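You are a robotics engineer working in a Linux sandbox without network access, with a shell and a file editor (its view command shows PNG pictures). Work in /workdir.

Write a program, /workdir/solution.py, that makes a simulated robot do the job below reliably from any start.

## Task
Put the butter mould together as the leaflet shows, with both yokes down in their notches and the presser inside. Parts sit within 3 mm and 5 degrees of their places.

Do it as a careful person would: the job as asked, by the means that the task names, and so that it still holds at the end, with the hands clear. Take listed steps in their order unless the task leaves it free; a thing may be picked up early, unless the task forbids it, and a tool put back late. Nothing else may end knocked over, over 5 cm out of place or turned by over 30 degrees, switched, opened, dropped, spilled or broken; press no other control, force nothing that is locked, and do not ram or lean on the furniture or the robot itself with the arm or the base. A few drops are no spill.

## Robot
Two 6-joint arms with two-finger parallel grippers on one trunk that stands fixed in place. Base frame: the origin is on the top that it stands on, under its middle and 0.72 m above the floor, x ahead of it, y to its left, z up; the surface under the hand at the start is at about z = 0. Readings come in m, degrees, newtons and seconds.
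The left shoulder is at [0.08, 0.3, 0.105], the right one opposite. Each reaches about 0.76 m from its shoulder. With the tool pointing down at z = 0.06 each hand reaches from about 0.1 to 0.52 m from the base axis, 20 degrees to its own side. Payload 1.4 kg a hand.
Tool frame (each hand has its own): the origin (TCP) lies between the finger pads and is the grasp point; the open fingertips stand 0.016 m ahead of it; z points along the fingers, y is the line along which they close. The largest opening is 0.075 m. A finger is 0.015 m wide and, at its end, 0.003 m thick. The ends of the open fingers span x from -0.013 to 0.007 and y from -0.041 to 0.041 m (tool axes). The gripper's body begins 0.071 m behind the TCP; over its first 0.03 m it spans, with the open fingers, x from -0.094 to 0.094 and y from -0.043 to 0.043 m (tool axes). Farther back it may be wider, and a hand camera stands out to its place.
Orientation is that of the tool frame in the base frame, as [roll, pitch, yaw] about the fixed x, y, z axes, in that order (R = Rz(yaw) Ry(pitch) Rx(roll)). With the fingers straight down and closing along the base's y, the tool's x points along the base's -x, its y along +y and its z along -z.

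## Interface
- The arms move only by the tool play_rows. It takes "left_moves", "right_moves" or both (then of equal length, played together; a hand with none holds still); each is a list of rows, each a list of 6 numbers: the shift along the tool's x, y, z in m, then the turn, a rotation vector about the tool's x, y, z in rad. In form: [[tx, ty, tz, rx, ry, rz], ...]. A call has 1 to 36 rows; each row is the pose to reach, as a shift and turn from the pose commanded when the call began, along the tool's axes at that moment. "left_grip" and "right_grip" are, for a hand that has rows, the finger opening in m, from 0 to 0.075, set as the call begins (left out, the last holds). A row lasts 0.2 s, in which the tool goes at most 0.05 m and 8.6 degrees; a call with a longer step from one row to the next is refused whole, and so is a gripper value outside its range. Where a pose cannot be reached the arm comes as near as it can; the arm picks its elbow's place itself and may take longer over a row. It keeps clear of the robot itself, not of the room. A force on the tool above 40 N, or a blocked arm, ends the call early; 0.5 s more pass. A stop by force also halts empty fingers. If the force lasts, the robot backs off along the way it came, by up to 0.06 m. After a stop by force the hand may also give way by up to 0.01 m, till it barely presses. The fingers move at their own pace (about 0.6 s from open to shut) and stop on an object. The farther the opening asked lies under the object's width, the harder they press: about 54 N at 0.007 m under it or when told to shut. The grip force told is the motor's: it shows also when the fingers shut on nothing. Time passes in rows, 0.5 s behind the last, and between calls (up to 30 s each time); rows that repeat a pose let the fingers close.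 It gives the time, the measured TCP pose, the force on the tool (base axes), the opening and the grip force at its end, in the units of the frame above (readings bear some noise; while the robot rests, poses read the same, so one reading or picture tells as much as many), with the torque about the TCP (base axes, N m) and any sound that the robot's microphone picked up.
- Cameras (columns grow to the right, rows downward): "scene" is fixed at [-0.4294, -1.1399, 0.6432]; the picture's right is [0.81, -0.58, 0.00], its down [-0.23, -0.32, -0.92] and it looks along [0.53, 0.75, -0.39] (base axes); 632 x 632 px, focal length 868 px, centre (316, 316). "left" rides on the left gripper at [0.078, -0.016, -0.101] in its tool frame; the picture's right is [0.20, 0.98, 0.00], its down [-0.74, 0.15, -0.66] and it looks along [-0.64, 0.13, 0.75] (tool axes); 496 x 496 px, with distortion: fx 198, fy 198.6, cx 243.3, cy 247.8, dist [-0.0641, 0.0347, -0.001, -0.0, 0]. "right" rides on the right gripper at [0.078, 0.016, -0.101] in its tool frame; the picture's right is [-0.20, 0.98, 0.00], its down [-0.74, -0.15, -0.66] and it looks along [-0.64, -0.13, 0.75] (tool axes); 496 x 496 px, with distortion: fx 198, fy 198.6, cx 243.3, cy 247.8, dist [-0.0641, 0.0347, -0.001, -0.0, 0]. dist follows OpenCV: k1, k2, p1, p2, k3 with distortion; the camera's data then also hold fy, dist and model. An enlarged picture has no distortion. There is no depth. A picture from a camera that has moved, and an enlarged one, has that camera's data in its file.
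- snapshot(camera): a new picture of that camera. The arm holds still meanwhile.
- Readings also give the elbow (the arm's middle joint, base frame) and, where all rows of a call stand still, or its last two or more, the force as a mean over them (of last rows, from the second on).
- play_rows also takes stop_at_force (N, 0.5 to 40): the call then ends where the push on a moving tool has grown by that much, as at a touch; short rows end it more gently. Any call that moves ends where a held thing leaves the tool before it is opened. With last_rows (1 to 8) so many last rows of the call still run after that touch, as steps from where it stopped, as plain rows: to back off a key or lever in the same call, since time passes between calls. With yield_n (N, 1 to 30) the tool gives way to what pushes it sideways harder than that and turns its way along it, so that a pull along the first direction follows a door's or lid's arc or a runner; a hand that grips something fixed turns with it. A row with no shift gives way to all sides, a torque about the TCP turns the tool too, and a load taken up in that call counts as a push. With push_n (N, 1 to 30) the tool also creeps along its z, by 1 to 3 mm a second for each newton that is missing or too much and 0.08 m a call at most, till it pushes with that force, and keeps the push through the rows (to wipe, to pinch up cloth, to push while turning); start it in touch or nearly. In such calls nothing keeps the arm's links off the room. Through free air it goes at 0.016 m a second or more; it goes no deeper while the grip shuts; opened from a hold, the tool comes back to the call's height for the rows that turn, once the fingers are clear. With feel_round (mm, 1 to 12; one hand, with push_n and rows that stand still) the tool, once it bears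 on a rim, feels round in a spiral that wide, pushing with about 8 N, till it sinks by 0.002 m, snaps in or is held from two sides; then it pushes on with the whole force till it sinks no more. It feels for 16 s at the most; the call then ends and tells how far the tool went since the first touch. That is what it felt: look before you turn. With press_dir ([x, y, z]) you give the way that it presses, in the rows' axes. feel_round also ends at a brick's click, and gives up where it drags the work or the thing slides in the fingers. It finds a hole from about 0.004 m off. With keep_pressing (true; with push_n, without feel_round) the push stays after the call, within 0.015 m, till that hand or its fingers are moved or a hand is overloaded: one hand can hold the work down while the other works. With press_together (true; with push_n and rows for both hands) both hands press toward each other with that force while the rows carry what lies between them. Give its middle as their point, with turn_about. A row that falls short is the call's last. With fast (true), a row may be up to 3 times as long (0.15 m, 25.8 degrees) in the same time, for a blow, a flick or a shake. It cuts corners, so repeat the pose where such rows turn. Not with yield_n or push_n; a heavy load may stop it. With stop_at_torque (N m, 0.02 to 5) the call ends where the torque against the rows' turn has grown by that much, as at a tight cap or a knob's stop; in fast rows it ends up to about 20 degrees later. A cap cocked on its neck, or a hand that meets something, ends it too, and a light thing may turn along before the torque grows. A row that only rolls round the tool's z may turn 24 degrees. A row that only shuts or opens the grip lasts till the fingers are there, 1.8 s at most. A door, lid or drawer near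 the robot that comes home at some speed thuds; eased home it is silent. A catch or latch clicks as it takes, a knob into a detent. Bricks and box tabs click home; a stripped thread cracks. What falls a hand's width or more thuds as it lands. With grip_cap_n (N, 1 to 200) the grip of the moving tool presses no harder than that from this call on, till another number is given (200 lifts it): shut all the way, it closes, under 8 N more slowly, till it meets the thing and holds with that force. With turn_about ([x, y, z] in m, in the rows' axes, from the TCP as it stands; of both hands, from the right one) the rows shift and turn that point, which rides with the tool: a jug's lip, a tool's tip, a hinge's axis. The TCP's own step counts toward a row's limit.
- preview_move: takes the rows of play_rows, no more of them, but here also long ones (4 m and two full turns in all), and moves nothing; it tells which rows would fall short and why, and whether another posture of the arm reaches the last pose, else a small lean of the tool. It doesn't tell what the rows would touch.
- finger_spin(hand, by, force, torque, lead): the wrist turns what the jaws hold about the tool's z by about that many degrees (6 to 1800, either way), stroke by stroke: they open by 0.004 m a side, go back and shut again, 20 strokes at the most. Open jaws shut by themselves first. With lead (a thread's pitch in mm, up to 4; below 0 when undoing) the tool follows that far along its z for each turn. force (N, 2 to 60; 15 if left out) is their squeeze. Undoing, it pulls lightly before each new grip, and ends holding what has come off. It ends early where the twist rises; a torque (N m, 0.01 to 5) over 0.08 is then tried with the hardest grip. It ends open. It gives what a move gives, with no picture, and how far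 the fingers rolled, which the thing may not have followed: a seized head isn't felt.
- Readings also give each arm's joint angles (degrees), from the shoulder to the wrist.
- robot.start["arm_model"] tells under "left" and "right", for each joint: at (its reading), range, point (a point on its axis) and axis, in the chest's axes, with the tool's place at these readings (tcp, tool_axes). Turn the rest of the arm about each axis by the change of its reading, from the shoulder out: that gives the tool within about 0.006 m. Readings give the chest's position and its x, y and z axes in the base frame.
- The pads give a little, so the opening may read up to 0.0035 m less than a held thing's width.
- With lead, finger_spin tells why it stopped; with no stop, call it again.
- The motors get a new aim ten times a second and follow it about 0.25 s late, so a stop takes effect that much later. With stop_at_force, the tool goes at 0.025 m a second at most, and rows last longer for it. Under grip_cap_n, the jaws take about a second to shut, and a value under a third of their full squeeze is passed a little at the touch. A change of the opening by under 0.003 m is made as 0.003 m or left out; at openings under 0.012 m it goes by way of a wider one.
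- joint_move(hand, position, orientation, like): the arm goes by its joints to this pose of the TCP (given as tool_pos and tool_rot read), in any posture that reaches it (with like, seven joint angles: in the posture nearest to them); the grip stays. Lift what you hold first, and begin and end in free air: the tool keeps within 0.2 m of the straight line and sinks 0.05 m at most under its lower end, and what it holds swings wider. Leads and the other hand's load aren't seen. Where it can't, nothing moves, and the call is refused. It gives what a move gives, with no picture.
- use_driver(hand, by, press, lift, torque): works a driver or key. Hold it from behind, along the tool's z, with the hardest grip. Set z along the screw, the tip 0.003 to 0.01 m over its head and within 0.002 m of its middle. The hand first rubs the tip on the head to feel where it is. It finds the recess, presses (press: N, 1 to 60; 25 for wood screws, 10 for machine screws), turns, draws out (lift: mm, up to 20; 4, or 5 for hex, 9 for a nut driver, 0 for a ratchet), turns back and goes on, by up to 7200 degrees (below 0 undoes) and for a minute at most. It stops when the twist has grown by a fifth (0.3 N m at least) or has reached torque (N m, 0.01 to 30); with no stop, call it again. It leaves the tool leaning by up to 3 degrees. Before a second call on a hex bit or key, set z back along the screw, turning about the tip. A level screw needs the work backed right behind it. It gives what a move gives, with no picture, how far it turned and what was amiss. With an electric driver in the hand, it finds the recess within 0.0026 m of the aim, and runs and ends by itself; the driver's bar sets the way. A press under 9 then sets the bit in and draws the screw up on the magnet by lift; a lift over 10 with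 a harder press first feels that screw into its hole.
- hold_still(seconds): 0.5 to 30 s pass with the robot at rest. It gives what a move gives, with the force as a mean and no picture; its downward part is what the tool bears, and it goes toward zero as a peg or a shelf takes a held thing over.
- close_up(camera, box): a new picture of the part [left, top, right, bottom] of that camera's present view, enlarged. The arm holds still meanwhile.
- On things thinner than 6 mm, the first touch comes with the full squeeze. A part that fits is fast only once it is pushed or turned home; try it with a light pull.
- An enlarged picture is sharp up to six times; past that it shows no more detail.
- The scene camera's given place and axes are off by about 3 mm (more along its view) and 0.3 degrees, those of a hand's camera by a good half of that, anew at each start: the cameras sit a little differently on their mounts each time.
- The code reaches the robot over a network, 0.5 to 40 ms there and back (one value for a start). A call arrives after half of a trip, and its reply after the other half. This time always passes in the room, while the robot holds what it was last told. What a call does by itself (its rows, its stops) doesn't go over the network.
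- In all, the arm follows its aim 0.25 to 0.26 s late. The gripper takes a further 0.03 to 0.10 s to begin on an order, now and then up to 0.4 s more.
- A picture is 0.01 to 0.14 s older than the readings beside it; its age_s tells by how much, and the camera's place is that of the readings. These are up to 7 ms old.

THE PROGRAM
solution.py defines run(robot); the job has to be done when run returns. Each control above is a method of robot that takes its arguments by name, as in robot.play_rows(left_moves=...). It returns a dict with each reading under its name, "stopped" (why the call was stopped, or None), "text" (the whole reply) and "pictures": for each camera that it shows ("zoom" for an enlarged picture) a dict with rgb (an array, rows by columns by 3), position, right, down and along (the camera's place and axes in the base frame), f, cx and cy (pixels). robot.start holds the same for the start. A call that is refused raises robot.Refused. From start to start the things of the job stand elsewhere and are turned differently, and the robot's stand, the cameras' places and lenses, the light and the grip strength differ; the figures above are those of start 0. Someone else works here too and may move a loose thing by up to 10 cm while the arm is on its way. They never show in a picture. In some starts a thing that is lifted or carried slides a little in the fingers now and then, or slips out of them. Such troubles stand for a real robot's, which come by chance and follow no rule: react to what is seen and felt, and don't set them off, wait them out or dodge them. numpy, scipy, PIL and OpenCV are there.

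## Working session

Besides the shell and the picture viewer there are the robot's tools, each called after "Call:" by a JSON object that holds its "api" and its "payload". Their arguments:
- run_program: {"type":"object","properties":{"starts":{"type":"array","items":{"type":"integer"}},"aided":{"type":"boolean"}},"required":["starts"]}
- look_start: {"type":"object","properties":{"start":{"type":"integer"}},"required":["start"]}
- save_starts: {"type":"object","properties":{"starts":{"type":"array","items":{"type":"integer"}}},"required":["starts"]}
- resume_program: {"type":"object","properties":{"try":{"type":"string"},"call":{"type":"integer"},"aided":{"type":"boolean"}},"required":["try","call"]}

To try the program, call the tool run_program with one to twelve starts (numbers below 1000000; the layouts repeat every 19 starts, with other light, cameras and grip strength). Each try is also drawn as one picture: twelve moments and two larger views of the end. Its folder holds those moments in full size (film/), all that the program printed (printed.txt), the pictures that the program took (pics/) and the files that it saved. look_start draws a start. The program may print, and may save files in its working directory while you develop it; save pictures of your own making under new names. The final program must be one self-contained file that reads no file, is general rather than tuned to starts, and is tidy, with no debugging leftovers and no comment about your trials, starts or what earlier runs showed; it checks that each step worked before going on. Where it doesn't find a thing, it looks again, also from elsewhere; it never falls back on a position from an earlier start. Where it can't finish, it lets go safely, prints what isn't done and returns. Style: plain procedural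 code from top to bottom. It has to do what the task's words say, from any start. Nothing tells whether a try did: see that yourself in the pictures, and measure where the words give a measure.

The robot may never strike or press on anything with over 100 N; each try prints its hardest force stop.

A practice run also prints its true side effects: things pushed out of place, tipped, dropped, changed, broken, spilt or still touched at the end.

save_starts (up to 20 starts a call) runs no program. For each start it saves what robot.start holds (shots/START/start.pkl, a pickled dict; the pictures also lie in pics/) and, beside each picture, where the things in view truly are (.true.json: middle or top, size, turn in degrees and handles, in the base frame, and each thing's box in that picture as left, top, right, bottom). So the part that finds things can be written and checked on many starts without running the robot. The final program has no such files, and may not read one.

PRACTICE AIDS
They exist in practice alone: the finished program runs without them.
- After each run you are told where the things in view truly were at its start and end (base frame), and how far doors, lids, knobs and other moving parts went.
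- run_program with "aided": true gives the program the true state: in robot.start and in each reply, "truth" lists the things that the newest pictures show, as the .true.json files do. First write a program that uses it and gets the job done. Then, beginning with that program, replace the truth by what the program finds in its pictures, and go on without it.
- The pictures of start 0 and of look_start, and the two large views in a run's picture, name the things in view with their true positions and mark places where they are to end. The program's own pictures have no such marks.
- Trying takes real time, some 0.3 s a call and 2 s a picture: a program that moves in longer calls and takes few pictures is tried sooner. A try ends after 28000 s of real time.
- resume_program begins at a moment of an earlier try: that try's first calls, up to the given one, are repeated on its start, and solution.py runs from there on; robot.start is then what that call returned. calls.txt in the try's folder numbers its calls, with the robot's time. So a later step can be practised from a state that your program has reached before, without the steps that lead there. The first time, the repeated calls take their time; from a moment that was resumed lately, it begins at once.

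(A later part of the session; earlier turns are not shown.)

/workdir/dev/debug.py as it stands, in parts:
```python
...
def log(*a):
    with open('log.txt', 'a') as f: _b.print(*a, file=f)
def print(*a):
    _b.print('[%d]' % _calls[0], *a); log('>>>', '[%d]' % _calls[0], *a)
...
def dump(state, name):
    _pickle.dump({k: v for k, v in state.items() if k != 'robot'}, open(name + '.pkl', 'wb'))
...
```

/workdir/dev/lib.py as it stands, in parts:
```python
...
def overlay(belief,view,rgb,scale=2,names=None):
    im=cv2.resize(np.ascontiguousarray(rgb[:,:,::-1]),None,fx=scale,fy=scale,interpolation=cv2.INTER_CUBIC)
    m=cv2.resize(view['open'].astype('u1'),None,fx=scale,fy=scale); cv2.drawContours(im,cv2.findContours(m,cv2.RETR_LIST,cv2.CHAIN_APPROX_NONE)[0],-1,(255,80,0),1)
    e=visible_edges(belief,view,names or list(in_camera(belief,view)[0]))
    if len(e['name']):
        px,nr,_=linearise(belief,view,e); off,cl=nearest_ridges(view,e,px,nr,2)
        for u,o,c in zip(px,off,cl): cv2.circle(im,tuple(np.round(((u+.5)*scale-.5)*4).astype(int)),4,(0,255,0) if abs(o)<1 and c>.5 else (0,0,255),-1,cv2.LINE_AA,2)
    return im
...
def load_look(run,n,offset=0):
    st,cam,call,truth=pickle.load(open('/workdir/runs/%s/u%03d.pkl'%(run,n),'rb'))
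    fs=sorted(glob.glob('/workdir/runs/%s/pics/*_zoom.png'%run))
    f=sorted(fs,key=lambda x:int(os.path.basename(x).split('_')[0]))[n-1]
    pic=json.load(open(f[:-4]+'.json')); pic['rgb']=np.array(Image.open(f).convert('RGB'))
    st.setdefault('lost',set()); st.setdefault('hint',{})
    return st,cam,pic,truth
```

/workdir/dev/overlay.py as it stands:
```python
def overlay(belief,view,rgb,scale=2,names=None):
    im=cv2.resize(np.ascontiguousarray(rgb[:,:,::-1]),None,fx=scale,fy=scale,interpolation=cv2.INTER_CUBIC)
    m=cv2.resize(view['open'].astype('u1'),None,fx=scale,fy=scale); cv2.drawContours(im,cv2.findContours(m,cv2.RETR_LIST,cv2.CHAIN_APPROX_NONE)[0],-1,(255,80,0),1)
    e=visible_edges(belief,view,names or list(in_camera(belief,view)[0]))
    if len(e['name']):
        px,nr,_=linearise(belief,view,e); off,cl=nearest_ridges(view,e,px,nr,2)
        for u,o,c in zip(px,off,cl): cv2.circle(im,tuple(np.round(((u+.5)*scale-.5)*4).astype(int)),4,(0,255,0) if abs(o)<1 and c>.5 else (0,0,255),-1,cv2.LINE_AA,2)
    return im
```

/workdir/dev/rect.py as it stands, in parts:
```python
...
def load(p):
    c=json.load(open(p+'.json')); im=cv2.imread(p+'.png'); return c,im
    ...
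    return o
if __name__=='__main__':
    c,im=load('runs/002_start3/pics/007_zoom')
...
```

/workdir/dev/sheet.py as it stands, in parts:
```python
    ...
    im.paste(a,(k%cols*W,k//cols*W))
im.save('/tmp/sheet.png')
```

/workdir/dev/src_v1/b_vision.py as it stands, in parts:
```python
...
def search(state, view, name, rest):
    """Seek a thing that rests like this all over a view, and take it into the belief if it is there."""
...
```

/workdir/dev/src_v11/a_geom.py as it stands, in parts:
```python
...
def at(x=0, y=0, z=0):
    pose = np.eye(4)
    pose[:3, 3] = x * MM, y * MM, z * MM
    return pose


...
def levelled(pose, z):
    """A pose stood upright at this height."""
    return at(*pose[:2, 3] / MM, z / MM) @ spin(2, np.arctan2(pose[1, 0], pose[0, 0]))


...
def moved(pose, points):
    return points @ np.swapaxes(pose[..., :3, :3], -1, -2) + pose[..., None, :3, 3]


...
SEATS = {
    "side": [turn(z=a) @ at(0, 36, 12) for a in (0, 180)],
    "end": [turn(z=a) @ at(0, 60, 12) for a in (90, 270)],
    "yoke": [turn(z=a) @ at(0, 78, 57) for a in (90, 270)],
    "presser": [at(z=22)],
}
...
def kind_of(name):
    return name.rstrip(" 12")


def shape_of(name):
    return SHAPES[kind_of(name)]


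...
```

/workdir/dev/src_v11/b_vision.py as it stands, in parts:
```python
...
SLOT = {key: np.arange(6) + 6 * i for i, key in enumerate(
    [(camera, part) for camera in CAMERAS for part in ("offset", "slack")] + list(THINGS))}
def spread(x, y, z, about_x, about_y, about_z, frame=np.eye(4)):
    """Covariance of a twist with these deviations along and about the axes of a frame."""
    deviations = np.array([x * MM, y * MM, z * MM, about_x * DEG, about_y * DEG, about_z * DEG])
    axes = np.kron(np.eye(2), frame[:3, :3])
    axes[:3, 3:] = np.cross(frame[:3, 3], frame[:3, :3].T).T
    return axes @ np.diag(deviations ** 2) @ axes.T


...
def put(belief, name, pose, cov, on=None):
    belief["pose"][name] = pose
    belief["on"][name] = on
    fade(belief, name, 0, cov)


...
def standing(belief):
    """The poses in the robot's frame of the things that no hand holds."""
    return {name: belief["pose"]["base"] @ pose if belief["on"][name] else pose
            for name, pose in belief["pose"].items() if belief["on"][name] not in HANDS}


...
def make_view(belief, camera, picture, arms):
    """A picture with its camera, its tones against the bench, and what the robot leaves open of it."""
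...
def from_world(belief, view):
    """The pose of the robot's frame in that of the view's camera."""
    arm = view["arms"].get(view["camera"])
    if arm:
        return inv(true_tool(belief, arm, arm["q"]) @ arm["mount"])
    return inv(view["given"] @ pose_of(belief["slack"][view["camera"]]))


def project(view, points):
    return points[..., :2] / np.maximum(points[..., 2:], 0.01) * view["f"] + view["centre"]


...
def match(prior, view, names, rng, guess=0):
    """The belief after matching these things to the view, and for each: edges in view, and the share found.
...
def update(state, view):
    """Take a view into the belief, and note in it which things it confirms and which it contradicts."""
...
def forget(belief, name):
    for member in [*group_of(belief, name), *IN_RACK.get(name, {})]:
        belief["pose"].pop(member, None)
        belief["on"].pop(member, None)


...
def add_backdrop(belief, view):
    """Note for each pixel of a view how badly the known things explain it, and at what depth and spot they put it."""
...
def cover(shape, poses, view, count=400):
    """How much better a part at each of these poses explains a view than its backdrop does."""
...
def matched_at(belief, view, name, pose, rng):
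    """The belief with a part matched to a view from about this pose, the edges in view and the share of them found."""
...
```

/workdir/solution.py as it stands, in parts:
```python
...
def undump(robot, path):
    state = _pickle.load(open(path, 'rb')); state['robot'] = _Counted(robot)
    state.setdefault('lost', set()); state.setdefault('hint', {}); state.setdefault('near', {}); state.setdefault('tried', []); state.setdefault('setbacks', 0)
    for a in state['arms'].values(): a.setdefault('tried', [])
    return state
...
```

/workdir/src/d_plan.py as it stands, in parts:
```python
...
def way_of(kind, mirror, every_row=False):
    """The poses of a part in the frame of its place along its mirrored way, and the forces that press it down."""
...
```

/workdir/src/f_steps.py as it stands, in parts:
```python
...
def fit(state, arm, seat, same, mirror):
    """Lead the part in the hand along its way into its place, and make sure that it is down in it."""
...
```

```bash
cd /workdir; cat > dev/fd_lib.py <<'EOF'
exec(open('/workdir/dev/lib.py').read())
import re
def cases(pattern, first=6):
    """(run, name, last pose, [look numbers])"""
    out=[]
    for d in sorted(glob.glob('/workdir/runs/'+pattern)):
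        run=os.path.basename(d); L=open(d+'/log.txt').read().split('\n'); look=0
        for i,l in enumerate(L):
            m=re.match(r'  look (\d+)',l)
            if m: look=int(m.group(1))
            m=re.match(r'DROP (.*) row (\d+).* call (\d+)',l)
            if m:
                name=m.group(1); call=int(m.group(3))
                f=min((f for f in glob.glob(d+'/drop*.pkl') if int(re.findall(r'drop(\d+)',f)[-1])>call),key=lambda f:int(re.findall(r'drop(\d+)',f)[-1]),default=None)
                ff=max((f for f in glob.glob(d+'/fit*.pkl') if int(re.findall(r'fit(\d+)',f)[-1])<=call),key=lambda f:int(re.findall(r'fit(\d+)',f)[-1]))
                looks=[]
                for l2 in L[i+1:]:
                    if l2.startswith('TAKE') or l2.startswith('NUDGE'): break
                    m2=re.match(r'  look (\d+)',l2)
                    if m2: looks.append(int(m2.group(1)))
                xyz=np.array(re.findall(r'at \[(.*?)\]',l)[0].split(),float)
                out.append(dict(run=run,name=name,row=int(m.group(2)),xyz=xyz,looks=looks[:first],drop=f,fit=ff,log=L[i::-1]))
    return out
def view_of(run,n,name):
    st,cam,pic,truth=load_look(run,n)
    forget(st['belief'],name); st['lost']={name}
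    view=make_view(st['belief'],cam,pic,st['arms']); update(st,view)
    return st,view,truth
def true_centre(st,truth,name,near):
    key={'side':'side','end':' end','yoke':'yoke','presser':'press'}[kind_of(name)]
    base=[t for t in truth if 'base' in t['name']]
    off=(np.array(base[0]['centre'])-st['belief']['pose']['base'][:3,3])*[1,1,0] if base else 0
    ts=[t for t in truth if key in t['name']]
    if not ts: return None
    t=min(ts,key=lambda t:norm((np.array(t['centre'])-off-near)[:2]))
    return (np.array(t['centre'])-off,t['tilt'],t['yaw']) if norm((np.array(t['centre'])-off-near)[:2])<.05 else None
def last_pose(c):
    st=pickle.load(open(c['fit'],'rb')); kind=kind_of(c['name']); base=st['belief']['pose']['base']
    mirror=eval(re.search(r'\(-?1, -?1\)',[l for l in c['log'] if l.startswith(' fit')][0]).group(0))
    poses=np.concatenate([way_of(kind,mirror)[0][:1],way_of(kind,mirror,True)[0]])
    ps=[base@seat@poses[c['row']] for seat in SEATS[kind]]
    p=min(ps,key=lambda p:norm(p[:3,3]*1e3-c['xyz'])).copy(); p[:3,3]=c['xyz']*1e-3
    return p
EOF
cat > dev/t_fd1.py <<'EOF'
exec(open('/workdir/dev/fd_lib.py').read())
from multiprocessing import Pool
def job(c):
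    name=c['name']; kind=kind_of(name); shape=shape_of(name); last=last_pose(c); out=['== %s %s row %d'%(c['run'],name,c['row'])]
    for n in c['looks'][:5]:
        st,view,truth=view_of(c['run'],n,name); b=st['belief']; rng=st['rng']
        if 'base' not in b['pose']: out.append('  no base'); continue
        tc=true_centre(st,truth,name,last[:3,3]); add_backdrop(b,view)
        seat=min((b['pose']['base']@s for s in SEATS[kind]),key=lambda s:norm((s-last)[:2,3]))
        hs=np.arange(seat[2,3],last[2,3]+.008,.012)
        cands=[levelled(p,z) for p in (seat,last) for z in hs]
        res=[]
        for p in cands:
            trial,count,share=matched_at(b,view,name,p,rng); q=trial['pose'][name]
            shown,cov=count/len(shape['points']),cover(shape,q[None],view)[0]
            e=norm((q@shape['middle'])[:3,3]-tc[0])*1e3 if tc else -1
            res.append((shown*(share-.65)+.2*cov,share,shown,cov,e))
        res.sort(reverse=True)
        t=copy.deepcopy(b); put(t,name,inv(b['pose']['base'])@seat,spread(.3,.3,.2,2.5 if kind=='side' else .4,.1,.2),'base')
        t,seen=match(t,view,[name],rng); q=standing(t)[name]
        good=[r for r in res if 0<=r[4]<7]; bad=[r for r in res if r[4]>=7]
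        f=lambda r:'w%.2f sh%.2f vis%.2f cov%.2f e%.0f'%r
        out.append('  %3d %-5s z%s | seat sh%.2f vis%.2f cov%.2f | good %s | bad %s'%(n,view['camera'],'%d/%d'%(tc[0][2]*1e3,tc[1]) if tc else '?',seen[name][1],seen[name][0]/len(shape['points']),cover(shape,q[None],view)[0],f(good[0]) if good else '-',f(bad[0]) if bad else '-'))
    return '\n'.join(out)
if __name__=='__main__':
    with Pool(os.cpu_count()) as p:
        for o in p.imap(job,cases('055_*')): print(o)
EOF
nproc; OMP_NUM_THREADS=1 OPENBLAS_NUM_THREADS=1 timeout 560 python dev/t_fd1.py
```

```text
2
== 055_start6001 side 1 row 27
   30 right z50/0 | seat sh0.93 vis0.26 cov0.07 | good w0.09 sh0.91 vis0.28 cov0.07 e0 | bad -
   31 scene z50/0 | seat sh0.80 vis0.42 cov-0.01 | good w0.08 sh0.86 vis0.40 cov-0.01 e1 | bad -
   32 left  z50/0 | seat sh0.79 vis0.33 cov0.14 | good w0.10 sh0.85 vis0.34 cov0.14 e1 | bad -
   33 right z50/0 | seat sh0.87 vis0.37 cov0.10 | good w0.10 sh0.86 vis0.37 cov0.10 e1 | bad -
   34 left  z50/0 | seat sh0.86 vis0.33 cov0.14 | good w0.10 sh0.86 vis0.32 cov0.14 e1 | bad -
== 055_start6002 side 1 row 11
   37 right z50/0 | seat sh0.90 vis0.43 cov0.39 | good w0.19 sh0.91 vis0.42 cov0.40 e1 | bad -
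   38 scene z50/0 | seat sh0.88 vis0.26 cov0.50 | good w0.16 sh0.87 vis0.26 cov0.52 e6 | bad -
   39 right z50/0 | seat sh0.95 vis0.42 cov0.33 | good w0.19 sh0.95 vis0.42 cov0.33 e1 | bad -
   40 right z50/0 | seat sh0.82 vis0.37 cov0.34 | good w0.16 sh0.88 vis0.40 cov0.34 e2 | bad -
   41 left  z50/0 | seat sh0.73 vis0.16 cov0.18 | good w0.05 sh0.71 vis0.17 cov0.18 e4 | bad w0.03 sh0.63 vis0.17 cov0.19 e9
== 055_start6003 end 2 row 23
   47 right z65/6 | seat sh0.82 vis0.37 cov0.12 | good w0.07 sh0.74 vis0.48 cov0.11 e4 | bad w0.14 sh0.88 vis0.55 cov0.06 e19
   48 scene z65/6 | seat sh0.26 vis0.29 cov0.26 | good w0.14 sh0.80 vis0.57 cov0.28 e5 | bad w0.15 sh0.80 vis0.59 cov0.31 e9
   49 right z65/6 | seat sh0.16 vis0.31 cov0.12 | good w0.12 sh0.83 vis0.48 cov0.15 e6 | bad w0.15 sh0.88 vis0.52 cov0.14 e16
   50 right z65/6 | seat sh0.49 vis0.29 cov0.08 | good w0.14 sh0.88 vis0.40 cov0.22 e3 | bad w0.17 sh0.92 vis0.40 cov0.31 e10
   51 left  z65/6 | seat sh0.29 vis0.31 cov0.33 | good w0.09 sh0.67 vis0.46 cov0.43 e4 | bad w0.13 sh0.75 vis0.54 cov0.38 e12
== 055_start6004 yoke 2 row 18
   80 right z81/44 | seat sh0.25 vis0.46 cov0.11 | good w0.14 sh0.77 vis0.45 cov0.42 e2 | bad w-0.21 sh0.29 vis0.49 cov-0.18 e10
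   81 scene z81/44 | seat sh0.39 vis0.47 cov0.20 | good - | bad w0.12 sh0.73 vis0.59 cov0.38 e17
   82 right z81/44 | seat sh0.20 vis0.47 cov0.08 | good w0.18 sh0.87 vis0.45 cov0.39 e3 | bad w-0.02 sh0.51 vis0.48 cov0.22 e8
== 055_start6004 presser row 6
   98 right z72/0 | seat sh0.92 vis0.11 cov0.00 | good w0.04 sh0.96 vis0.13 cov-0.00 e7 | bad w0.04 sh1.00 vis0.12 cov-0.00 e19
   99 scene z72/0 | seat sh0.40 vis0.20 cov0.00 | good w0.00 sh0.00 vis0.00 cov0.00 e5 | bad w0.00 sh0.00 vis0.00 cov0.00 e8
  100 right z72/0 | seat sh0.91 vis0.10 cov0.00 | good w0.03 sh0.96 vis0.11 cov0.00 e4 | bad w0.03 sh0.95 vis0.09 cov0.00 e10
  101 right z72/0 | seat sh0.72 vis0.27 cov0.00 | good w0.03 sh0.95 vis0.09 cov0.00 e2 | bad w0.05 sh0.86 vis0.29 cov-0.04 e48
  102 left  z72/0 | seat sh0.00 vis0.00 cov0.00 | good w0.00 sh0.00 vis0.00 cov0.00 e5 | bad w0.03 sh0.84 vis0.20 cov-0.02 e62
== 055_start6005 side 2 row 21
   31 right z50/0 | seat sh0.85 vis0.33 cov0.24 | good w0.12 sh0.85 vis0.35 cov0.24 e1 | bad -
   32 scene z50/0 | seat sh0.91 vis0.31 cov0.26 | good w0.12 sh0.87 vis0.31 cov0.28 e6 | bad w0.12 sh0.87 vis0.31 cov0.28 e7
   33 right z50/0 | seat sh0.63 vis0.16 cov0.02 | good w0.01 sh0.65 vis0.16 cov0.02 e1 | bad w-0.01 sh0.57 vis0.19 cov0.03 e8
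   34 left  z50/0 | seat sh0.89 vis0.31 cov0.17 | good w0.11 sh0.90 vis0.31 cov0.17 e1 | bad w0.03 sh0.64 vis0.31 cov0.18 e8
   35 left  z50/0 | seat sh0.97 vis0.11 cov0.23 | good w0.09 sh1.00 vis0.12 cov0.23 e6 | bad -
== 055_start6005 yoke 2 row 30
   91 left  z76/0 | seat sh1.00 vis0.50 cov0.60 | good w0.30 sh1.00 vis0.50 cov0.63 e2 | bad -
   92 scene z76/0 | seat sh0.99 vis0.39 cov0.47 | good w0.23 sh0.99 vis0.39 cov0.49 e4 | bad w0.23 sh0.99 vis0.39 cov0.49 e8
   93 scene z76/0 | seat sh0.73 vis0.42 cov0.53 | good - | bad w0.25 sh1.00 vis0.39 cov0.57 e9
   94 scene z76/0 | seat sh0.73 vis0.42 cov0.54 | good - | bad w0.24 sh1.00 vis0.39 cov0.55 e9
== 055_start6006 side 2 row 0
   15 right z55/3 | seat sh0.54 vis0.34 cov0.09 | good w0.09 sh0.87 vis0.36 cov0.08 e0 | bad w0.04 sh0.72 vis0.40 cov0.07 e11
   16 scene z55/3 | seat sh0.46 vis0.45 cov0.24 | good w0.19 sh0.92 vis0.48 cov0.31 e3 | bad -
   17 right z55/3 | seat sh0.64 vis0.42 cov0.42 | good w0.22 sh0.97 vis0.42 cov0.43 e1 | bad -
   18 right z55/3 | seat sh0.84 vis0.27 cov0.06 | good w0.08 sh0.89 vis0.28 cov0.07 e1 | bad w-0.03 sh0.53 vis0.28 cov0.02 e13
== 055_start6006 end 2 row 13
   50 right z60/0 | seat sh0.48 vis0.39 cov-0.07 | good w0.16 sh0.96 vis0.45 cov0.12 e1 | bad w0.11 sh0.84 vis0.50 cov0.08 e11
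   51 scene z60/0 | seat sh0.54 vis0.28 cov0.02 | good w0.14 sh0.91 vis0.35 cov0.24 e3 | bad w0.13 sh0.89 vis0.35 cov0.22 e7
   52 right z60/0 | seat sh0.35 vis0.28 cov-0.07 | good - | bad w0.18 sh0.83 vis0.75 cov0.21 e8
   53 right z60/0 | seat sh0.37 vis0.28 cov-0.04 | good w0.07 sh0.71 vis0.52 cov0.23 e6 | bad w0.16 sh0.83 vis0.55 cov0.30 e11
   54 left  z60/0 | seat sh0.57 vis0.28 cov0.07 | good - | bad w0.12 sh0.85 vis0.38 cov0.22 e25
== 055_start6006 yoke 1 row 41
   93 right z76/0 | seat sh0.85 vis0.39 cov0.30 | good w0.13 sh0.88 vis0.31 cov0.30 e1 | bad -
   94 scene z76/0 | seat sh0.87 vis0.43 cov0.24 | good w0.12 sh0.82 vis0.40 cov0.25 e5 | bad -
   95 right z76/0 | seat sh0.97 vis0.45 cov0.41 | good w0.23 sh0.97 vis0.45 cov0.41 e2 | bad -
   96 right z76/0 | seat sh0.85 vis0.38 cov0.27 | good w0.15 sh0.91 vis0.37 cov0.28 e1 | bad -
== 055_start6006 presser row 3
  128 right z72/0 | seat sh0.55 vis0.25 cov0.00 | good w0.04 sh0.87 vis0.17 cov0.00 e4 | bad w0.07 sh0.94 vis0.25 cov-0.02 e48
  129 scene z72/0 | seat sh0.54 vis0.06 cov0.04 | good w0.03 sh1.00 vis0.06 cov0.05 e5 | bad w0.03 sh0.93 vis0.07 cov0.06 e8
  130 right z72/0 | seat sh0.87 vis0.21 cov0.00 | good w0.00 sh0.00 vis0.00 cov0.00 e7 | bad w0.05 sh0.89 vis0.21 cov0.00 e10
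  131 right z72/0 | seat sh0.71 vis0.24 cov0.00 | good - | bad w0.06 sh0.90 vis0.24 cov0.00 e12
  132 left  z72/0 | seat sh0.58 vis0.05 cov0.05 | good w0.01 sh0.58 vis0.05 cov0.05 e4 | bad w0.01 sh0.62 vis0.06 cov0.05 e8
== 055_start6007 side 1 row 1
   30 right z55/3 | seat sh0.68 vis0.33 cov0.09 | good w0.12 sh0.93 vis0.34 cov0.11 e1 | bad w0.07 sh0.79 vis0.36 cov0.11 e7
   31 scene z55/3 | seat sh0.59 vis0.46 cov0.70 | good w0.27 sh0.91 vis0.50 cov0.72 e5 | bad -
   32 right z55/3 | seat sh0.54 vis0.27 cov0.09 | good w0.10 sh0.96 vis0.26 cov0.11 e1 | bad w0.00 sh0.63 vis0.23 cov0.05 e15
   33 right z55/3 | seat sh0.44 vis0.43 cov0.43 | good w0.22 sh0.92 vis0.43 cov0.51 e1 | bad -
   34 left  z55/3 | seat sh0.56 vis0.20 cov0.36 | good w0.09 sh0.78 vis0.19 cov0.34 e6 | bad w0.09 sh0.78 vis0.19 cov0.34 e12
== 055_start6007 end 1 row 3
   85 right z60/0 | seat sh0.48 vis0.28 cov-0.12 | good w0.15 sh0.91 vis0.54 cov0.03 e0 | bad w0.07 sh0.80 vis0.52 cov-0.02 e12
   86 scene z60/0 | seat sh0.43 vis0.28 cov0.03 | good w0.16 sh0.90 vis0.41 cov0.29 e4 | bad w0.17 sh0.98 vis0.38 cov0.24 e10
   87 right z60/0 | seat sh0.17 vis0.28 cov-0.02 | good w0.07 sh0.71 vis0.54 cov0.21 e3 | bad w0.11 sh0.75 vis0.65 cov0.22 e8
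   88 right z60/0 | seat sh0.47 vis0.29 cov-0.12 | good - | bad w0.11 sh0.89 vis0.40 cov0.05 e7
   89 left  z60/0 | seat sh0.52 vis0.28 cov0.05 | good w0.12 sh0.86 vis0.36 cov0.21 e6 | bad w0.07 sh0.80 vis0.30 cov0.11 e18
== 055_start6007 presser row 17
  175 right z121/1 | seat sh0.67 vis0.28 cov0.00 | good - | bad w0.08 sh0.93 vis0.30 cov-0.00 e34
  176 scene z121/1 | seat sh0.69 vis0.12 cov-0.00 | good - | bad w0.08 sh0.98 vis0.22 cov0.05 e45
  177 right z121/1 | seat sh0.49 vis0.23 cov0.00 | good - | bad w0.03 sh0.78 vis0.22 cov-0.00 e22
  178 right z121/1 | seat sh1.00 vis0.10 cov0.00 | good w-0.01 sh0.67 vis0.33 cov-0.09 e6 | bad w0.03 sh1.00 vis0.10 cov0.00 e53
  179 left  z121/1 | seat sh0.67 vis0.05 cov0.06 | good - | bad w0.03 sh0.86 vis0.13 cov-0.00 e33
== 055_start6008 side 2 row 12
   19 right z55/3 | seat sh0.30 vis0.20 cov0.04 | good w0.02 sh0.74 vis0.19 cov0.03 e3 | bad w-0.05 sh0.45 vis0.24 cov0.01 e11
   20 scene z55/3 | seat sh0.69 vis0.36 cov0.09 | good w0.12 sh0.85 vis0.44 cov0.16 e4 | bad -
   21 right z55/3 | seat sh0.58 vis0.35 cov0.11 | good w0.07 sh0.77 vis0.38 cov0.10 e3 | bad -
   22 right z55/3 | seat sh0.70 vis0.33 cov0.08 | good w0.08 sh0.83 vis0.34 cov0.08 e0 | bad -
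   23 left  z55/3 | seat sh0.69 vis0.23 cov0.08 | good w0.03 sh0.72 vis0.26 cov0.08 e3 | bad -
== 055_start6009 end 2 row 0
   34 right z60/0 | seat sh0.45 vis0.30 cov-0.06 | good w-0.01 sh0.64 vis0.71 cov0.00 e6 | bad w0.03 sh0.72 vis0.60 cov-0.08 e39
   35 scene z60/0 | seat sh0.41 vis0.28 cov-0.14 | good w-0.00 sh0.64 vis0.48 cov0.02 e5 | bad w0.04 sh0.73 vis0.52 cov0.01 e21
   36 right z60/0 | seat sh0.49 vis0.26 cov-0.04 | good w0.01 sh0.71 vis0.21 cov-0.03 e6 | bad w0.03 sh0.78 vis0.20 cov0.01 e40
   37 left  z60/0 | seat sh0.26 vis0.28 cov0.11 | good w0.17 sh0.90 vis0.44 cov0.28 e2 | bad w0.08 sh0.76 vis0.43 cov0.18 e20
   38 right z60/0 | seat sh0.46 vis0.28 cov-0.06 | good w0.07 sh0.72 vis0.52 cov0.17 e7 | bad w0.07 sh0.74 vis0.55 cov0.13 e22
== 055_start6009 yoke 2 row 0
   91 left  z89/60 | seat sh0.19 vis0.48 cov0.12 | good w-0.26 sh0.33 vis0.51 cov-0.49 e7 | bad w0.01 sh0.51 vis0.44 cov0.34 e9
   92 scene z89/60 | seat sh0.22 vis0.48 cov0.13 | good w-0.13 sh0.51 vis0.48 cov-0.30 e4 | bad w-0.04 sh0.39 vis0.40 cov0.31 e17
   93 left  z89/60 | seat sh0.18 vis0.48 cov0.09 | good w-0.23 sh0.36 vis0.48 cov-0.48 e6 | bad w0.00 sh0.56 vis0.37 cov0.19 e24
== 055_start6009 presser row 7
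  121 right z72/0 | seat sh1.00 vis0.11 cov-0.00 | good w0.04 sh1.00 vis0.10 cov-0.00 e3 | bad w0.04 sh0.96 vis0.12 cov-0.00 e17
  122 scene z72/0 | seat sh0.96 vis0.11 cov0.00 | good w0.04 sh0.96 vis0.11 cov0.00 e3 | bad w0.04 sh0.97 vis0.14 cov0.00 e16
  123 right z72/0 | seat sh0.88 vis0.11 cov-0.00 | good w0.03 sh0.96 vis0.11 cov-0.00 e3 | bad w0.03 sh0.88 vis0.11 cov-0.00 e16
  124 right z72/0 | seat sh0.90 vis0.05 cov0.00 | good w0.02 sh1.00 vis0.05 cov0.00 e5 | bad w0.05 sh0.82 vis0.31 cov-0.03 e47
  125 left  z72/0 | seat sh0.68 vis0.17 cov0.00 | good w0.03 sh1.00 vis0.08 cov0.00 e5 | bad w0.04 sh0.88 vis0.15 cov0.01 e17
== 055_start6010 side 2 row 29
   14 right z50/0 | seat sh0.67 vis0.22 cov0.03 | good w0.04 sh0.86 vis0.18 cov0.04 e4 | bad -
   15 scene z50/0 | seat sh0.78 vis0.34 cov0.12 | good w0.09 sh0.83 vis0.35 cov0.11 e1 | bad -
   16 right z50/0 | seat sh0.67 vis0.34 cov0.10 | good w0.03 sh0.69 vis0.34 cov0.11 e3 | bad -
   17 right z50/0 | seat sh0.72 vis0.27 cov0.11 | good w0.08 sh0.92 vis0.22 cov0.11 e4 | bad -
   18 left  z50/0 | seat sh0.60 vis0.28 cov0.18 | good w0.04 sh0.65 vis0.29 cov0.21 e6 | bad -
== 055_start6011 end 2 row 16
   46 right z60/0 | seat sh0.37 vis0.43 cov-0.09 | good w-0.05 sh0.60 vis0.43 cov-0.14 e7 | bad w0.01 sh0.71 vis0.49 cov-0.08 e19
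   47 scene z60/0 | seat sh0.39 vis0.28 cov0.40 | good w0.21 sh0.90 vis0.43 cov0.50 e4 | bad w0.12 sh0.76 vis0.26 cov0.48 e17
   48 right z60/0 | seat sh0.30 vis0.28 cov0.24 | good w0.09 sh0.77 vis0.42 cov0.21 e5 | bad w0.08 sh0.75 vis0.47 cov0.17 e19
   49 right z60/0 | seat sh0.30 vis0.28 cov0.51 | good w0.23 sh0.88 vis0.45 cov0.63 e2 | bad w0.18 sh0.79 vis0.50 cov0.54 e20
   50 right z60/0 | seat sh0.30 vis0.28 cov0.33 | good w0.10 sh0.76 vis0.43 cov0.27 e4 | bad w0.11 sh0.79 vis0.49 cov0.21 e24
== 055_start6011 yoke 2 row 35
   83 right z76/0 | seat sh0.65 vis0.48 cov0.45 | good w0.09 sh0.64 vis0.48 cov0.46 e1 | bad -
   84 scene z76/0 | seat sh0.99 vis0.43 cov0.44 | good w0.22 sh0.99 vis0.39 cov0.45 e4 | bad w0.22 sh0.99 vis0.39 cov0.46 e7
   85 right z76/0 | seat sh0.79 vis0.50 cov0.54 | good w0.17 sh0.77 vis0.49 cov0.53 e1 | bad -
   86 right z76/0 | seat sh0.83 vis0.46 cov0.60 | good w0.20 sh0.82 vis0.46 cov0.62 e1 | bad -
   87 left  z76/0 | seat sh0.54 vis0.14 cov0.02 | good w0.00 sh0.66 vis0.14 cov0.00 e3 | bad -
== 055_start6011 presser row 0
  161 right z72/0 | seat sh0.87 vis0.14 cov0.00 | good w0.05 sh1.00 vis0.14 cov0.00 e4 | bad w0.07 sh0.79 vis0.52 cov-0.00 e41
  162 scene z72/0 | seat sh0.82 vis0.08 cov-0.00 | good w0.01 sh0.76 vis0.11 cov-0.00 e3 | bad w-0.01 sh0.56 vis0.15 cov-0.00 e12
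  163 right z72/0 | seat sh0.62 vis0.18 cov0.00 | good w0.02 sh0.89 vis0.08 cov0.00 e5 | bad w0.02 sh0.80 vis0.14 cov-0.01 e49
  164 right z72/0 | seat sh0.65 vis0.22 cov0.00 | good - | bad w0.05 sh0.90 vis0.19 cov0.00 e38
  165 left  z72/0 | seat sh0.00 vis0.00 cov0.04 | good w0.01 sh0.00 vis0.00 cov0.03 e4 | bad w0.01 sh0.00 vis0.00 cov0.03 e8
== 055_start6012 end 1 row 3
   46 right z60/0 | seat sh0.20 vis0.21 cov0.05 | good - | bad w0.09 sh0.85 vis0.37 cov0.07 e18
   47 scene z60/0 | seat sh0.45 vis0.29 cov0.06 | good w0.06 sh0.67 vis0.54 cov0.26 e6 | bad w0.11 sh0.82 vis0.41 cov0.21 e10
   48 right z60/0 | seat sh0.26 vis0.28 cov0.12 | good - | bad w0.16 sh0.87 vis0.46 cov0.31 e8
   49 right z60/0 | seat sh0.28 vis0.28 cov-0.17 | good w0.09 sh0.82 vis0.45 cov0.08 e4 | bad w0.11 sh0.83 vis0.51 cov0.07 e8
   50 left  z60/0 | seat sh0.53 vis0.09 cov-0.20 | good w-0.05 sh0.48 vis0.18 cov-0.12 e5 | bad w0.02 sh0.88 vis0.21 cov-0.13 e24
```

```bash
cd /workdir; cat > /tmp/h2.py <<'EOF'
import glob,re,numpy as np,os
n=0
for f in sorted(glob.glob('runs/0[2345]*/log.txt')):
    d=os.path.dirname(f); src=open(d+'/solution.py').read()
    if 'forced drops' in src or 'TRIAL' in src or 'undump(robot, ' in src.split('def undump')[1].split('\n',1)[1]: continue
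    n+=1
    L=open(f).read().split('\n'); take=fit=None; looks=0; phase=''
    for i,l in enumerate(L):
        if l.startswith('TAKE'): take=int(re.search(r'call (\d+)',l).group(1)); phase='pick'; name=l[5:12]
        if l.startswith(' fit'): phase='fit@%s'%re.search(r'call (\d+)',l).group(1)
        if l.startswith('STAND'): phase='stand@%s'%re.search(r'call (\d+)',l).group(1)
        if ' hover ' in l: phase+=' WAY'
        if 'has left the fingers' in l: print(d[5:],'OUT  ',name,'take',take,phase,l[4:10])
        m=re.match(r'   SHIFTED (.*) held \[(.*)\]',l)
        if m:
            v=np.array(m.group(2).split(),float)
            if abs(v[2])>8: print(d[5:],'slide',name,'take',take,phase,re.search(r'c\d+',[x for x in L[i:i+8] if x.startswith('  look')][0]).group(0),v.round())
print(n,'runs')
EOF
python /tmp/h2.py
```

```text
020_start21 slide side 2  take 18 pick c28 [ -1.   0. -16.  -0.  -0.   0.]
020_start21 OUT   presser take 243 fit@255 [257] 
020_start22 slide side 2  take 18 pick c29 [  9.   1. -24.   0.  -8.   0.]
020_start24 slide side 2  take 20 pick c32 [ -2.   1. -25.  -0.  -1.   0.]
020_start24 OUT   yoke 2  take 210 pick [218] 
020_start25 OUT   side 2  take 20 pick [34] D
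020_start28 slide end 2 r take 134 pick c144 [  2.  -0. -12.  -0.  -4.  -0.]
023_start0 OUT   end 1 r take 18 pick [33] e
023_start1 OUT   presser take 18 pick [34] p
023_start11 OUT   end 2 r take 18 pick [33] e
023_start2 OUT   side 2  take 18 pick [33] s
023_start3 OUT   yoke 1  take 18 pick [32] y
023_start5 OUT   end 2 r take 23 pick [38] e
023_start6 OUT   side 2  take 18 pick [37] s
023_start7 OUT   yoke 2  take 30 pick [44] y
023_start8 OUT   side 2  take 18 pick [34] s
023_start9 OUT   side 1  take 18 pick [35] s
026_start35 slide end 2 r take 101 pick c112 [ -6.  -1. -23.  -0.  -1.  -0.]
026_start42 OUT   presser take 216 pick [227] 
026_start42 slide presser take 231 pick c242 [ -0.   0. -19.   1.   0.   0.]
026_start42 OUT   presser take 231 fit@244 [246] 
026_start43 OUT   side 1  take 47 pick [57] S
028_start57 slide side 1  take 48 pick c57 [ -1.  -0. -19.  -0.   0.  -0.]
028_start57 OUT   presser take 237 fit@247 [249] 
028_start58 slide side 1  take 18 pick c28 [ -2.  -1. -19.   0.   1.   0.]
028_start60 OUT   side 1  take 49 pick [63] S
032_start78 slide presser take 234 pick c245 [ -3.  -1. -24.   0.   2.  -1.]
032_start81 OUT   yoke 2  take 158 fit@170 [172] 
032_start81 OUT   yoke 2  take 241 pick [255] 
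032_start81 slide yoke 2  take 269 pick c286 [ -2.  -1. -10.  -0.  -0.  -0.]
034_start1007 slide side 1  take 48 pick c59 [  3.   0. -32.  -0.  -4.  -0.]
037_start1004 slide side 1  take 66 pick c76 [ -4.   0. -19.  -0.   1.  -0.]
037_start1004 OUT   presser take 289 fit@301 [303] 
037_start1004 slide presser take 642 pick c651 [ -1.  -2. -20.  -1.   0.  -1.]
037_start1004 OUT   presser take 642 pick [654] 
037_start2006 slide side 2  take 18 pick c33 [ -0.  -1. -18.  -0.  -0.  -0.]
037_start2006 OUT   side 1  take 92 fit@107 [109] 
037_start2006 OUT   side 1  take 115 pick [130] 
045_start3013 OUT   yoke 2  take 196 stand@211 [214] 
045_start3013 slide yoke 2  take 343 pick c355 [  3.  -2. -11.   0.  -0.   0.]
045_start3013 OUT   yoke 2  take 497 stand@516 [520] 
045_start3013 OUT   yoke 2  take 716 stand@734 [737] 
045_start3015 slide side 2  take 21 pick c32 [ -4.   0. -18.   0.   1.  -0.]
045_start3015 slide side 1  take 51 stand@63 c65 [  5.   0. -10.   0.  -5.   0.]
045_start3015 OUT   side 1  take 73 pick [89] S
045_start3015 slide side 1  take 95 fit@106 c109 [-1. -0. -9. -0.  1.  0.]
045_start3016 slide presser take 229 pick c240 [ -1.   2. -25.   1.   1.   2.]
052_start2009 slide side 2  take 20 pick c29 [  0.  -0. -25.  -0.  -1.  -0.]
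052_start2009 OUT   side 1  take 47 pick [60] S
052_start3013 OUT   side 1  take 84 fit@100 [103] 
052_start3015 slide side 2  take 21 pick c33 [ -3.   0. -23.   0.   1.   0.]
052_start3015 slide side 1  take 76 pick c88 [  2.  -2. -23.  -0.  -1.   0.]
052_start3015 OUT   presser take 254 pick [268] 
052_start4003 slide side 1  take 75 fit@88 c91 [ -0.  -0. -10.  -0.   2.   0.]
052_start4005 slide end 2 r take 75 pick c85 [-2. -0. -9.  0.  1. -0.]
91 runs
```

```bash
cd /workdir; cat > dev/fd_cache.py <<'EOF'
exec(open('/workdir/dev/fd_lib.py').read())
from multiprocessing import Pool
def job(c):
    f='/tmp/fd_%s_%s.pkl'%(c['run'],c['name'].replace(' ',''))
    if os.path.exists(f): return
    name=c['name']; last=last_pose(c); S=[]; tcs=[]
    for n in c['looks'][:5]:
        st,view,truth=view_of(c['run'],n,name); b=st['belief']; add_backdrop(b,view); S.append((b,view))
        tc=true_centre(st,truth,name,last[:3,3])
        if tc: tcs.append((moved(inv(b['pose']['base']),tc[0][None])[0],tc[1]))
    base0=pickle.load(open(c['fit'],'rb'))['belief']['pose']['base']
    pickle.dump((c['run'],name,c['row'],inv(base0)@last,S,np.median([t[0] for t in tcs],0),tcs[0][1]),open(f,'wb'))
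if __name__=='__main__':
    with Pool(2) as p: p.map(job,cases(sys.argv[1]))
EOF
export OMP_NUM_THREADS=1 OPENBLAS_NUM_THREADS=1; time python dev/fd_cache.py '055_*'
cat > dev/t_fd2.py <<'EOF'
exec(open('/workdir/dev/fd_lib.py').read())
from multiprocessing import Pool
def through(sights,name,pose,covs,rng):
    shape=shape_of(name)
    for cov in covs:
        R=[]
        for belief,view in sights:
            trial=copy.deepcopy(belief); put(trial,name,pose,cov,'base')
            trial,seen=match(trial,view,[name],rng)
            pose,cov=trial['pose'][name],trial['cov'][np.ix_(SLOT[name],SLOT[name])]
            R.append((*seen[name],cover(shape,standing(trial)[name][None],view)[0]))
    R=np.array(R); n=R[:,0].sum(); share=R[:,0]@R[:,1]/max(n,1); shown=n/len(R)/len(shape['points']); cv=R[:,2].mean()
    return shown*(share-.65)+.2*cv,share,shown,cv,pose
def job(f):
    run,name,row,last,S,tc,tilt=pickle.load(open(f,'rb')); S=S[:4]; kind=kind_of(name); shape=shape_of(name); rng=np.random.default_rng(0); t=time.time()
    seat=min(SEATS[kind],key=lambda s:norm((s-last)[:2,3])); m=shape['middle']
    hs=np.arange(seat[2,3],last[2,3]+.008,.012); res=[]
    for p in [levelled(p,z) for p in (seat,last) for z in hs]:
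        r=through(S,name,p,[spread(5,5,5,4,4,5,m),spread(.7,.7,.7,.7,.7,.7,m)],rng)
        res.append((*r[:4],norm((r[4]@m)[:3,3]-tc)*1e3,(r[4]@m)[2,3]*1e3,np.degrees(np.arccos(r[4][2,2]))))
    res.sort(reverse=True)
    r=through(S,name,seat,[spread(.3,.3,.2,2.5 if kind=='side' else .4,.1,.2)],rng)
    f=lambda r:'w%.3f sh%.2f vis%.2f cov%.2f e%.0f z%.0f/%.0f'%r
    bad=[r for r in res if r[4]>=5]
    return '%s %-7s z%.0f/%d %.0fs| seat w%.3f sh%.2f vis%.2f cov%.2f | best %s | bad %s'%(run[-4:],name,tc[2]*1e3,tilt,time.time()-t,*r[:4],f(res[0]),f(bad[0]) if bad else '-')
if __name__=='__main__':
    with Pool(2) as p:
        for o in p.imap(job,sorted(glob.glob('/tmp/fd_*.pkl'),key=lambda f:f.split('_')[-1])): print(o)
EOF
time python dev/t_fd2.py
```

```text
6007 end 1   z60/0 5s| seat w-0.088 sh0.38 vis0.28 cov-0.06 | best w0.051 sh0.70 vis0.46 cov0.14 e1 z61/1 | bad w-0.082 sh0.42 vis0.30 cov-0.07 e22 z51/2
6012 end 1   z60/0 5s| seat w-0.087 sh0.31 vis0.27 cov0.02 | best w0.025 sh0.61 vis0.47 cov0.21 e4 z57/1 | bad w-0.080 sh0.29 vis0.23 cov0.01 e24 z49/3
6011 end 2   z60/0 4s| seat w-0.043 sh0.35 vis0.32 cov0.26 | best w0.046 sh0.60 vis0.41 cov0.33 e3 z59/3 | bad w-0.030 sh0.40 vis0.34 cov0.27 e14 z51/2
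6009 end 2   z59/0 6s| seat w-0.077 sh0.40 vis0.28 cov-0.03 | best w-0.033 sh0.54 vis0.45 cov0.08 e4 z60/4 | bad w-0.054 sh0.48 vis0.35 cov0.03 e15 z46/6
6006 end 2   z60/0 5s| seat w-0.080 sh0.42 vis0.31 cov-0.04 | best w0.127 sh0.81 vis0.51 cov0.23 e2 z59/2 | bad w-0.111 sh0.39 vis0.51 cov0.10 e12 z71/1
6003 end 2   z65/6 4s| seat w-0.052 sh0.38 vis0.31 cov0.16 | best w0.119 sh0.81 vis0.46 cov0.23 e6 z62/4 | bad w0.119 sh0.81 vis0.46 cov0.23 e6 z62/4
6004 presser z72/0 5s| seat w0.003 sh0.66 vis0.17 cov0.00 | best w0.025 sh0.93 vis0.09 cov0.00 e4 z73/2 | bad w0.018 sh0.81 vis0.11 cov0.00 e6 z66/0
6009 presser z71/0 4s| seat w0.026 sh0.96 vis0.08 cov-0.00 | best w0.031 sh0.95 vis0.11 cov-0.00 e2 z71/1 | bad w0.027 sh0.90 vis0.11 cov-0.00 e6 z75/2
6007 presser z121/1 4s| seat w0.003 sh0.66 vis0.18 cov-0.00 | best w0.021 sh0.77 vis0.17 cov-0.00 e55 z66/4 | bad w0.021 sh0.77 vis0.17 cov-0.00 e55 z66/4
6011 presser z72/0 7s| seat w0.007 sh0.70 vis0.15 cov-0.00 | best w0.014 sh0.76 vis0.12 cov0.00 e6 z66/0 | bad w0.014 sh0.76 vis0.12 cov0.00 e6 z66/0
6006 presser z72/0 6s| seat w0.012 sh0.70 vis0.19 cov0.01 | best w0.031 sh0.84 vis0.16 cov0.01 e8 z64/2 | bad w0.031 sh0.84 vis0.16 cov0.01 e8 z64/2
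6002 side 1  z50/0 3s| seat w0.168 sh0.89 vis0.37 cov0.39 | best w0.167 sh0.89 vis0.37 cov0.39 e1 z49/0 | bad w0.031 sh0.57 vis0.39 cov0.32 e11 z57/2
6001 side 1  z50/0 2s| seat w0.082 sh0.84 vis0.35 cov0.07 | best w0.084 sh0.85 vis0.35 cov0.07 e1 z49/1 | bad -
6007 side 1  z55/3 4s| seat w0.012 sh0.51 vis0.37 cov0.32 | best w0.170 sh0.91 vis0.38 cov0.36 e1 z54/3 | bad w-0.022 sh0.45 vis0.41 cov0.31 e7 z60/2
6005 side 2  z50/0 3s| seat w0.091 sh0.85 vis0.28 cov0.17 | best w0.093 sh0.86 vis0.28 cov0.17 e1 z49/0 | bad w-0.082 sh0.34 vis0.32 cov0.08 e10 z59/5
6010 side 2  z50/0 2s| seat w0.043 sh0.74 vis0.29 cov0.09 | best w0.050 sh0.76 vis0.30 cov0.09 e1 z50/0 | bad -
6008 side 2  z55/3 3s| seat w-0.030 sh0.50 vis0.31 cov0.08 | best w0.043 sh0.74 vis0.30 cov0.08 e1 z55/3 | bad w-0.110 sh0.37 vis0.40 cov0.00 e11 z52/3
6006 side 2  z55/3 5s| seat w-0.003 sh0.54 vis0.37 cov0.18 | best w0.139 sh0.90 vis0.38 cov0.22 e1 z54/3 | bad w-0.093 sh0.37 vis0.40 cov0.10 e10 z60/2
6006 yoke 1  z76/0 1s| seat w0.161 sh0.89 vis0.41 cov0.30 | best w0.156 sh0.91 vis0.37 cov0.30 e1 z76/1 | bad -
6004 yoke 2  z81/44 1s| seat w-0.147 sh0.28 vis0.47 cov0.13 | best w-0.103 sh0.36 vis0.48 cov0.16 e10 z78/8 | bad w-0.103 sh0.36 vis0.48 cov0.16 e10 z78/8
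6005 yoke 2  z76/0 2s| seat w0.218 sh0.90 vis0.44 cov0.53 | best w0.236 sh0.94 vis0.44 cov0.53 e1 z76/2 | bad -
6009 yoke 2  z88/60 3s| seat w-0.198 sh0.19 vis0.48 cov0.12 | best w-0.074 sh0.38 vis0.40 cov0.19 e17 z77/3 | bad w-0.074 sh0.38 vis0.40 cov0.19 e17 z77/3
6011 yoke 2  z76/0 1s| seat w0.178 sh0.81 vis0.47 cov0.50 | best w0.171 sh0.80 vis0.47 cov0.51 e1 z75/1 | bad -
real	1m43.193s
user	3m11.584s
sys	0m2.755s

real	0m44.211s
user	1m24.624s
sys	0m0.704s
```

```bash
cd /workdir; cat > dev/t_fd3.py <<'EOF'
exec(open('/workdir/dev/t_fd2.py').read().split('def job')[0])
rows=[]
for f in sys.argv[1:]:
    run,name,row,last,S,tc,tilt=pickle.load(open(glob.glob('/tmp/fd_*%s*.pkl'%f)[0],'rb')); S=S[:4]; shape=shape_of(name); m=shape['middle']; rng=np.random.default_rng(0)
    p=levelled(last,0) if 'end' in name else at(); p[:3,3]=tc-m[:3,3]
    r=through(S,name,p,[spread(2,2,1,1,1,5,m),spread(.7,.7,.7,.7,.7,.7,m)],rng); print(f,r[:4],(r[4]@m)[:3,3]*1e3,tc*1e3)
    ims=[]
    for b,v in S:
        t=copy.deepcopy(b); put(t,name,r[4],spread(.1,.1,.1,.1,.1,.1),'base')
        im=overlay(t,v,(v['colours']-12).clip(0,255).astype('u1'),2,[name])
        c=project(v,moved(from_world(t,v)@standing(t)[name]@m,np.zeros((1,3))))[0]*2; h=230 if v['camera']!='scene' else 330
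        c=np.clip(c,h,im.shape[0]-h).astype(int); ims.append(cv2.resize(im[c[1]-h:c[1]+h,c[0]-h:c[0]+h],(380,380),interpolation=cv2.INTER_AREA))
    rows.append(np.hstack(ims))
cv2.imwrite('/tmp/sheet.png',np.vstack(rows))
EOF
python dev/t_fd3.py 6009_end 6011_end 6007_presser 6006_presser
```

```text
6009_end (np.float64(-0.021219516965133838), np.float64(0.5555555555555556), np.float64(0.3978658536585366), np.float64(0.0817835127353064)) [-37.65  -1.65  59.  ] [-39.59  -1.54  59.48]
6011_end (np.float64(0.024530818967027933), np.float64(0.5483691880638446), np.float64(0.39939024390243905), np.float64(0.3256058686710598)) [47.94  2.56 59.49] [47.21  2.03 59.92]
6007_presser (np.float64(-0.1002572010048297), np.float64(0.4216949152542373), np.float64(0.3352272727272727), np.float64(-0.1186155504786939)) [ -1.07   3.42 122.91] [ -0.04  -0.15 120.84]
6006_presser (np.float64(0.014443669156901134), np.float64(0.7085714285714285), np.float64(0.19886363636363635), np.float64(0.013979709420869384)) [-1.1  -0.49 70.05] [-0.75 -0.78 72.05]
```

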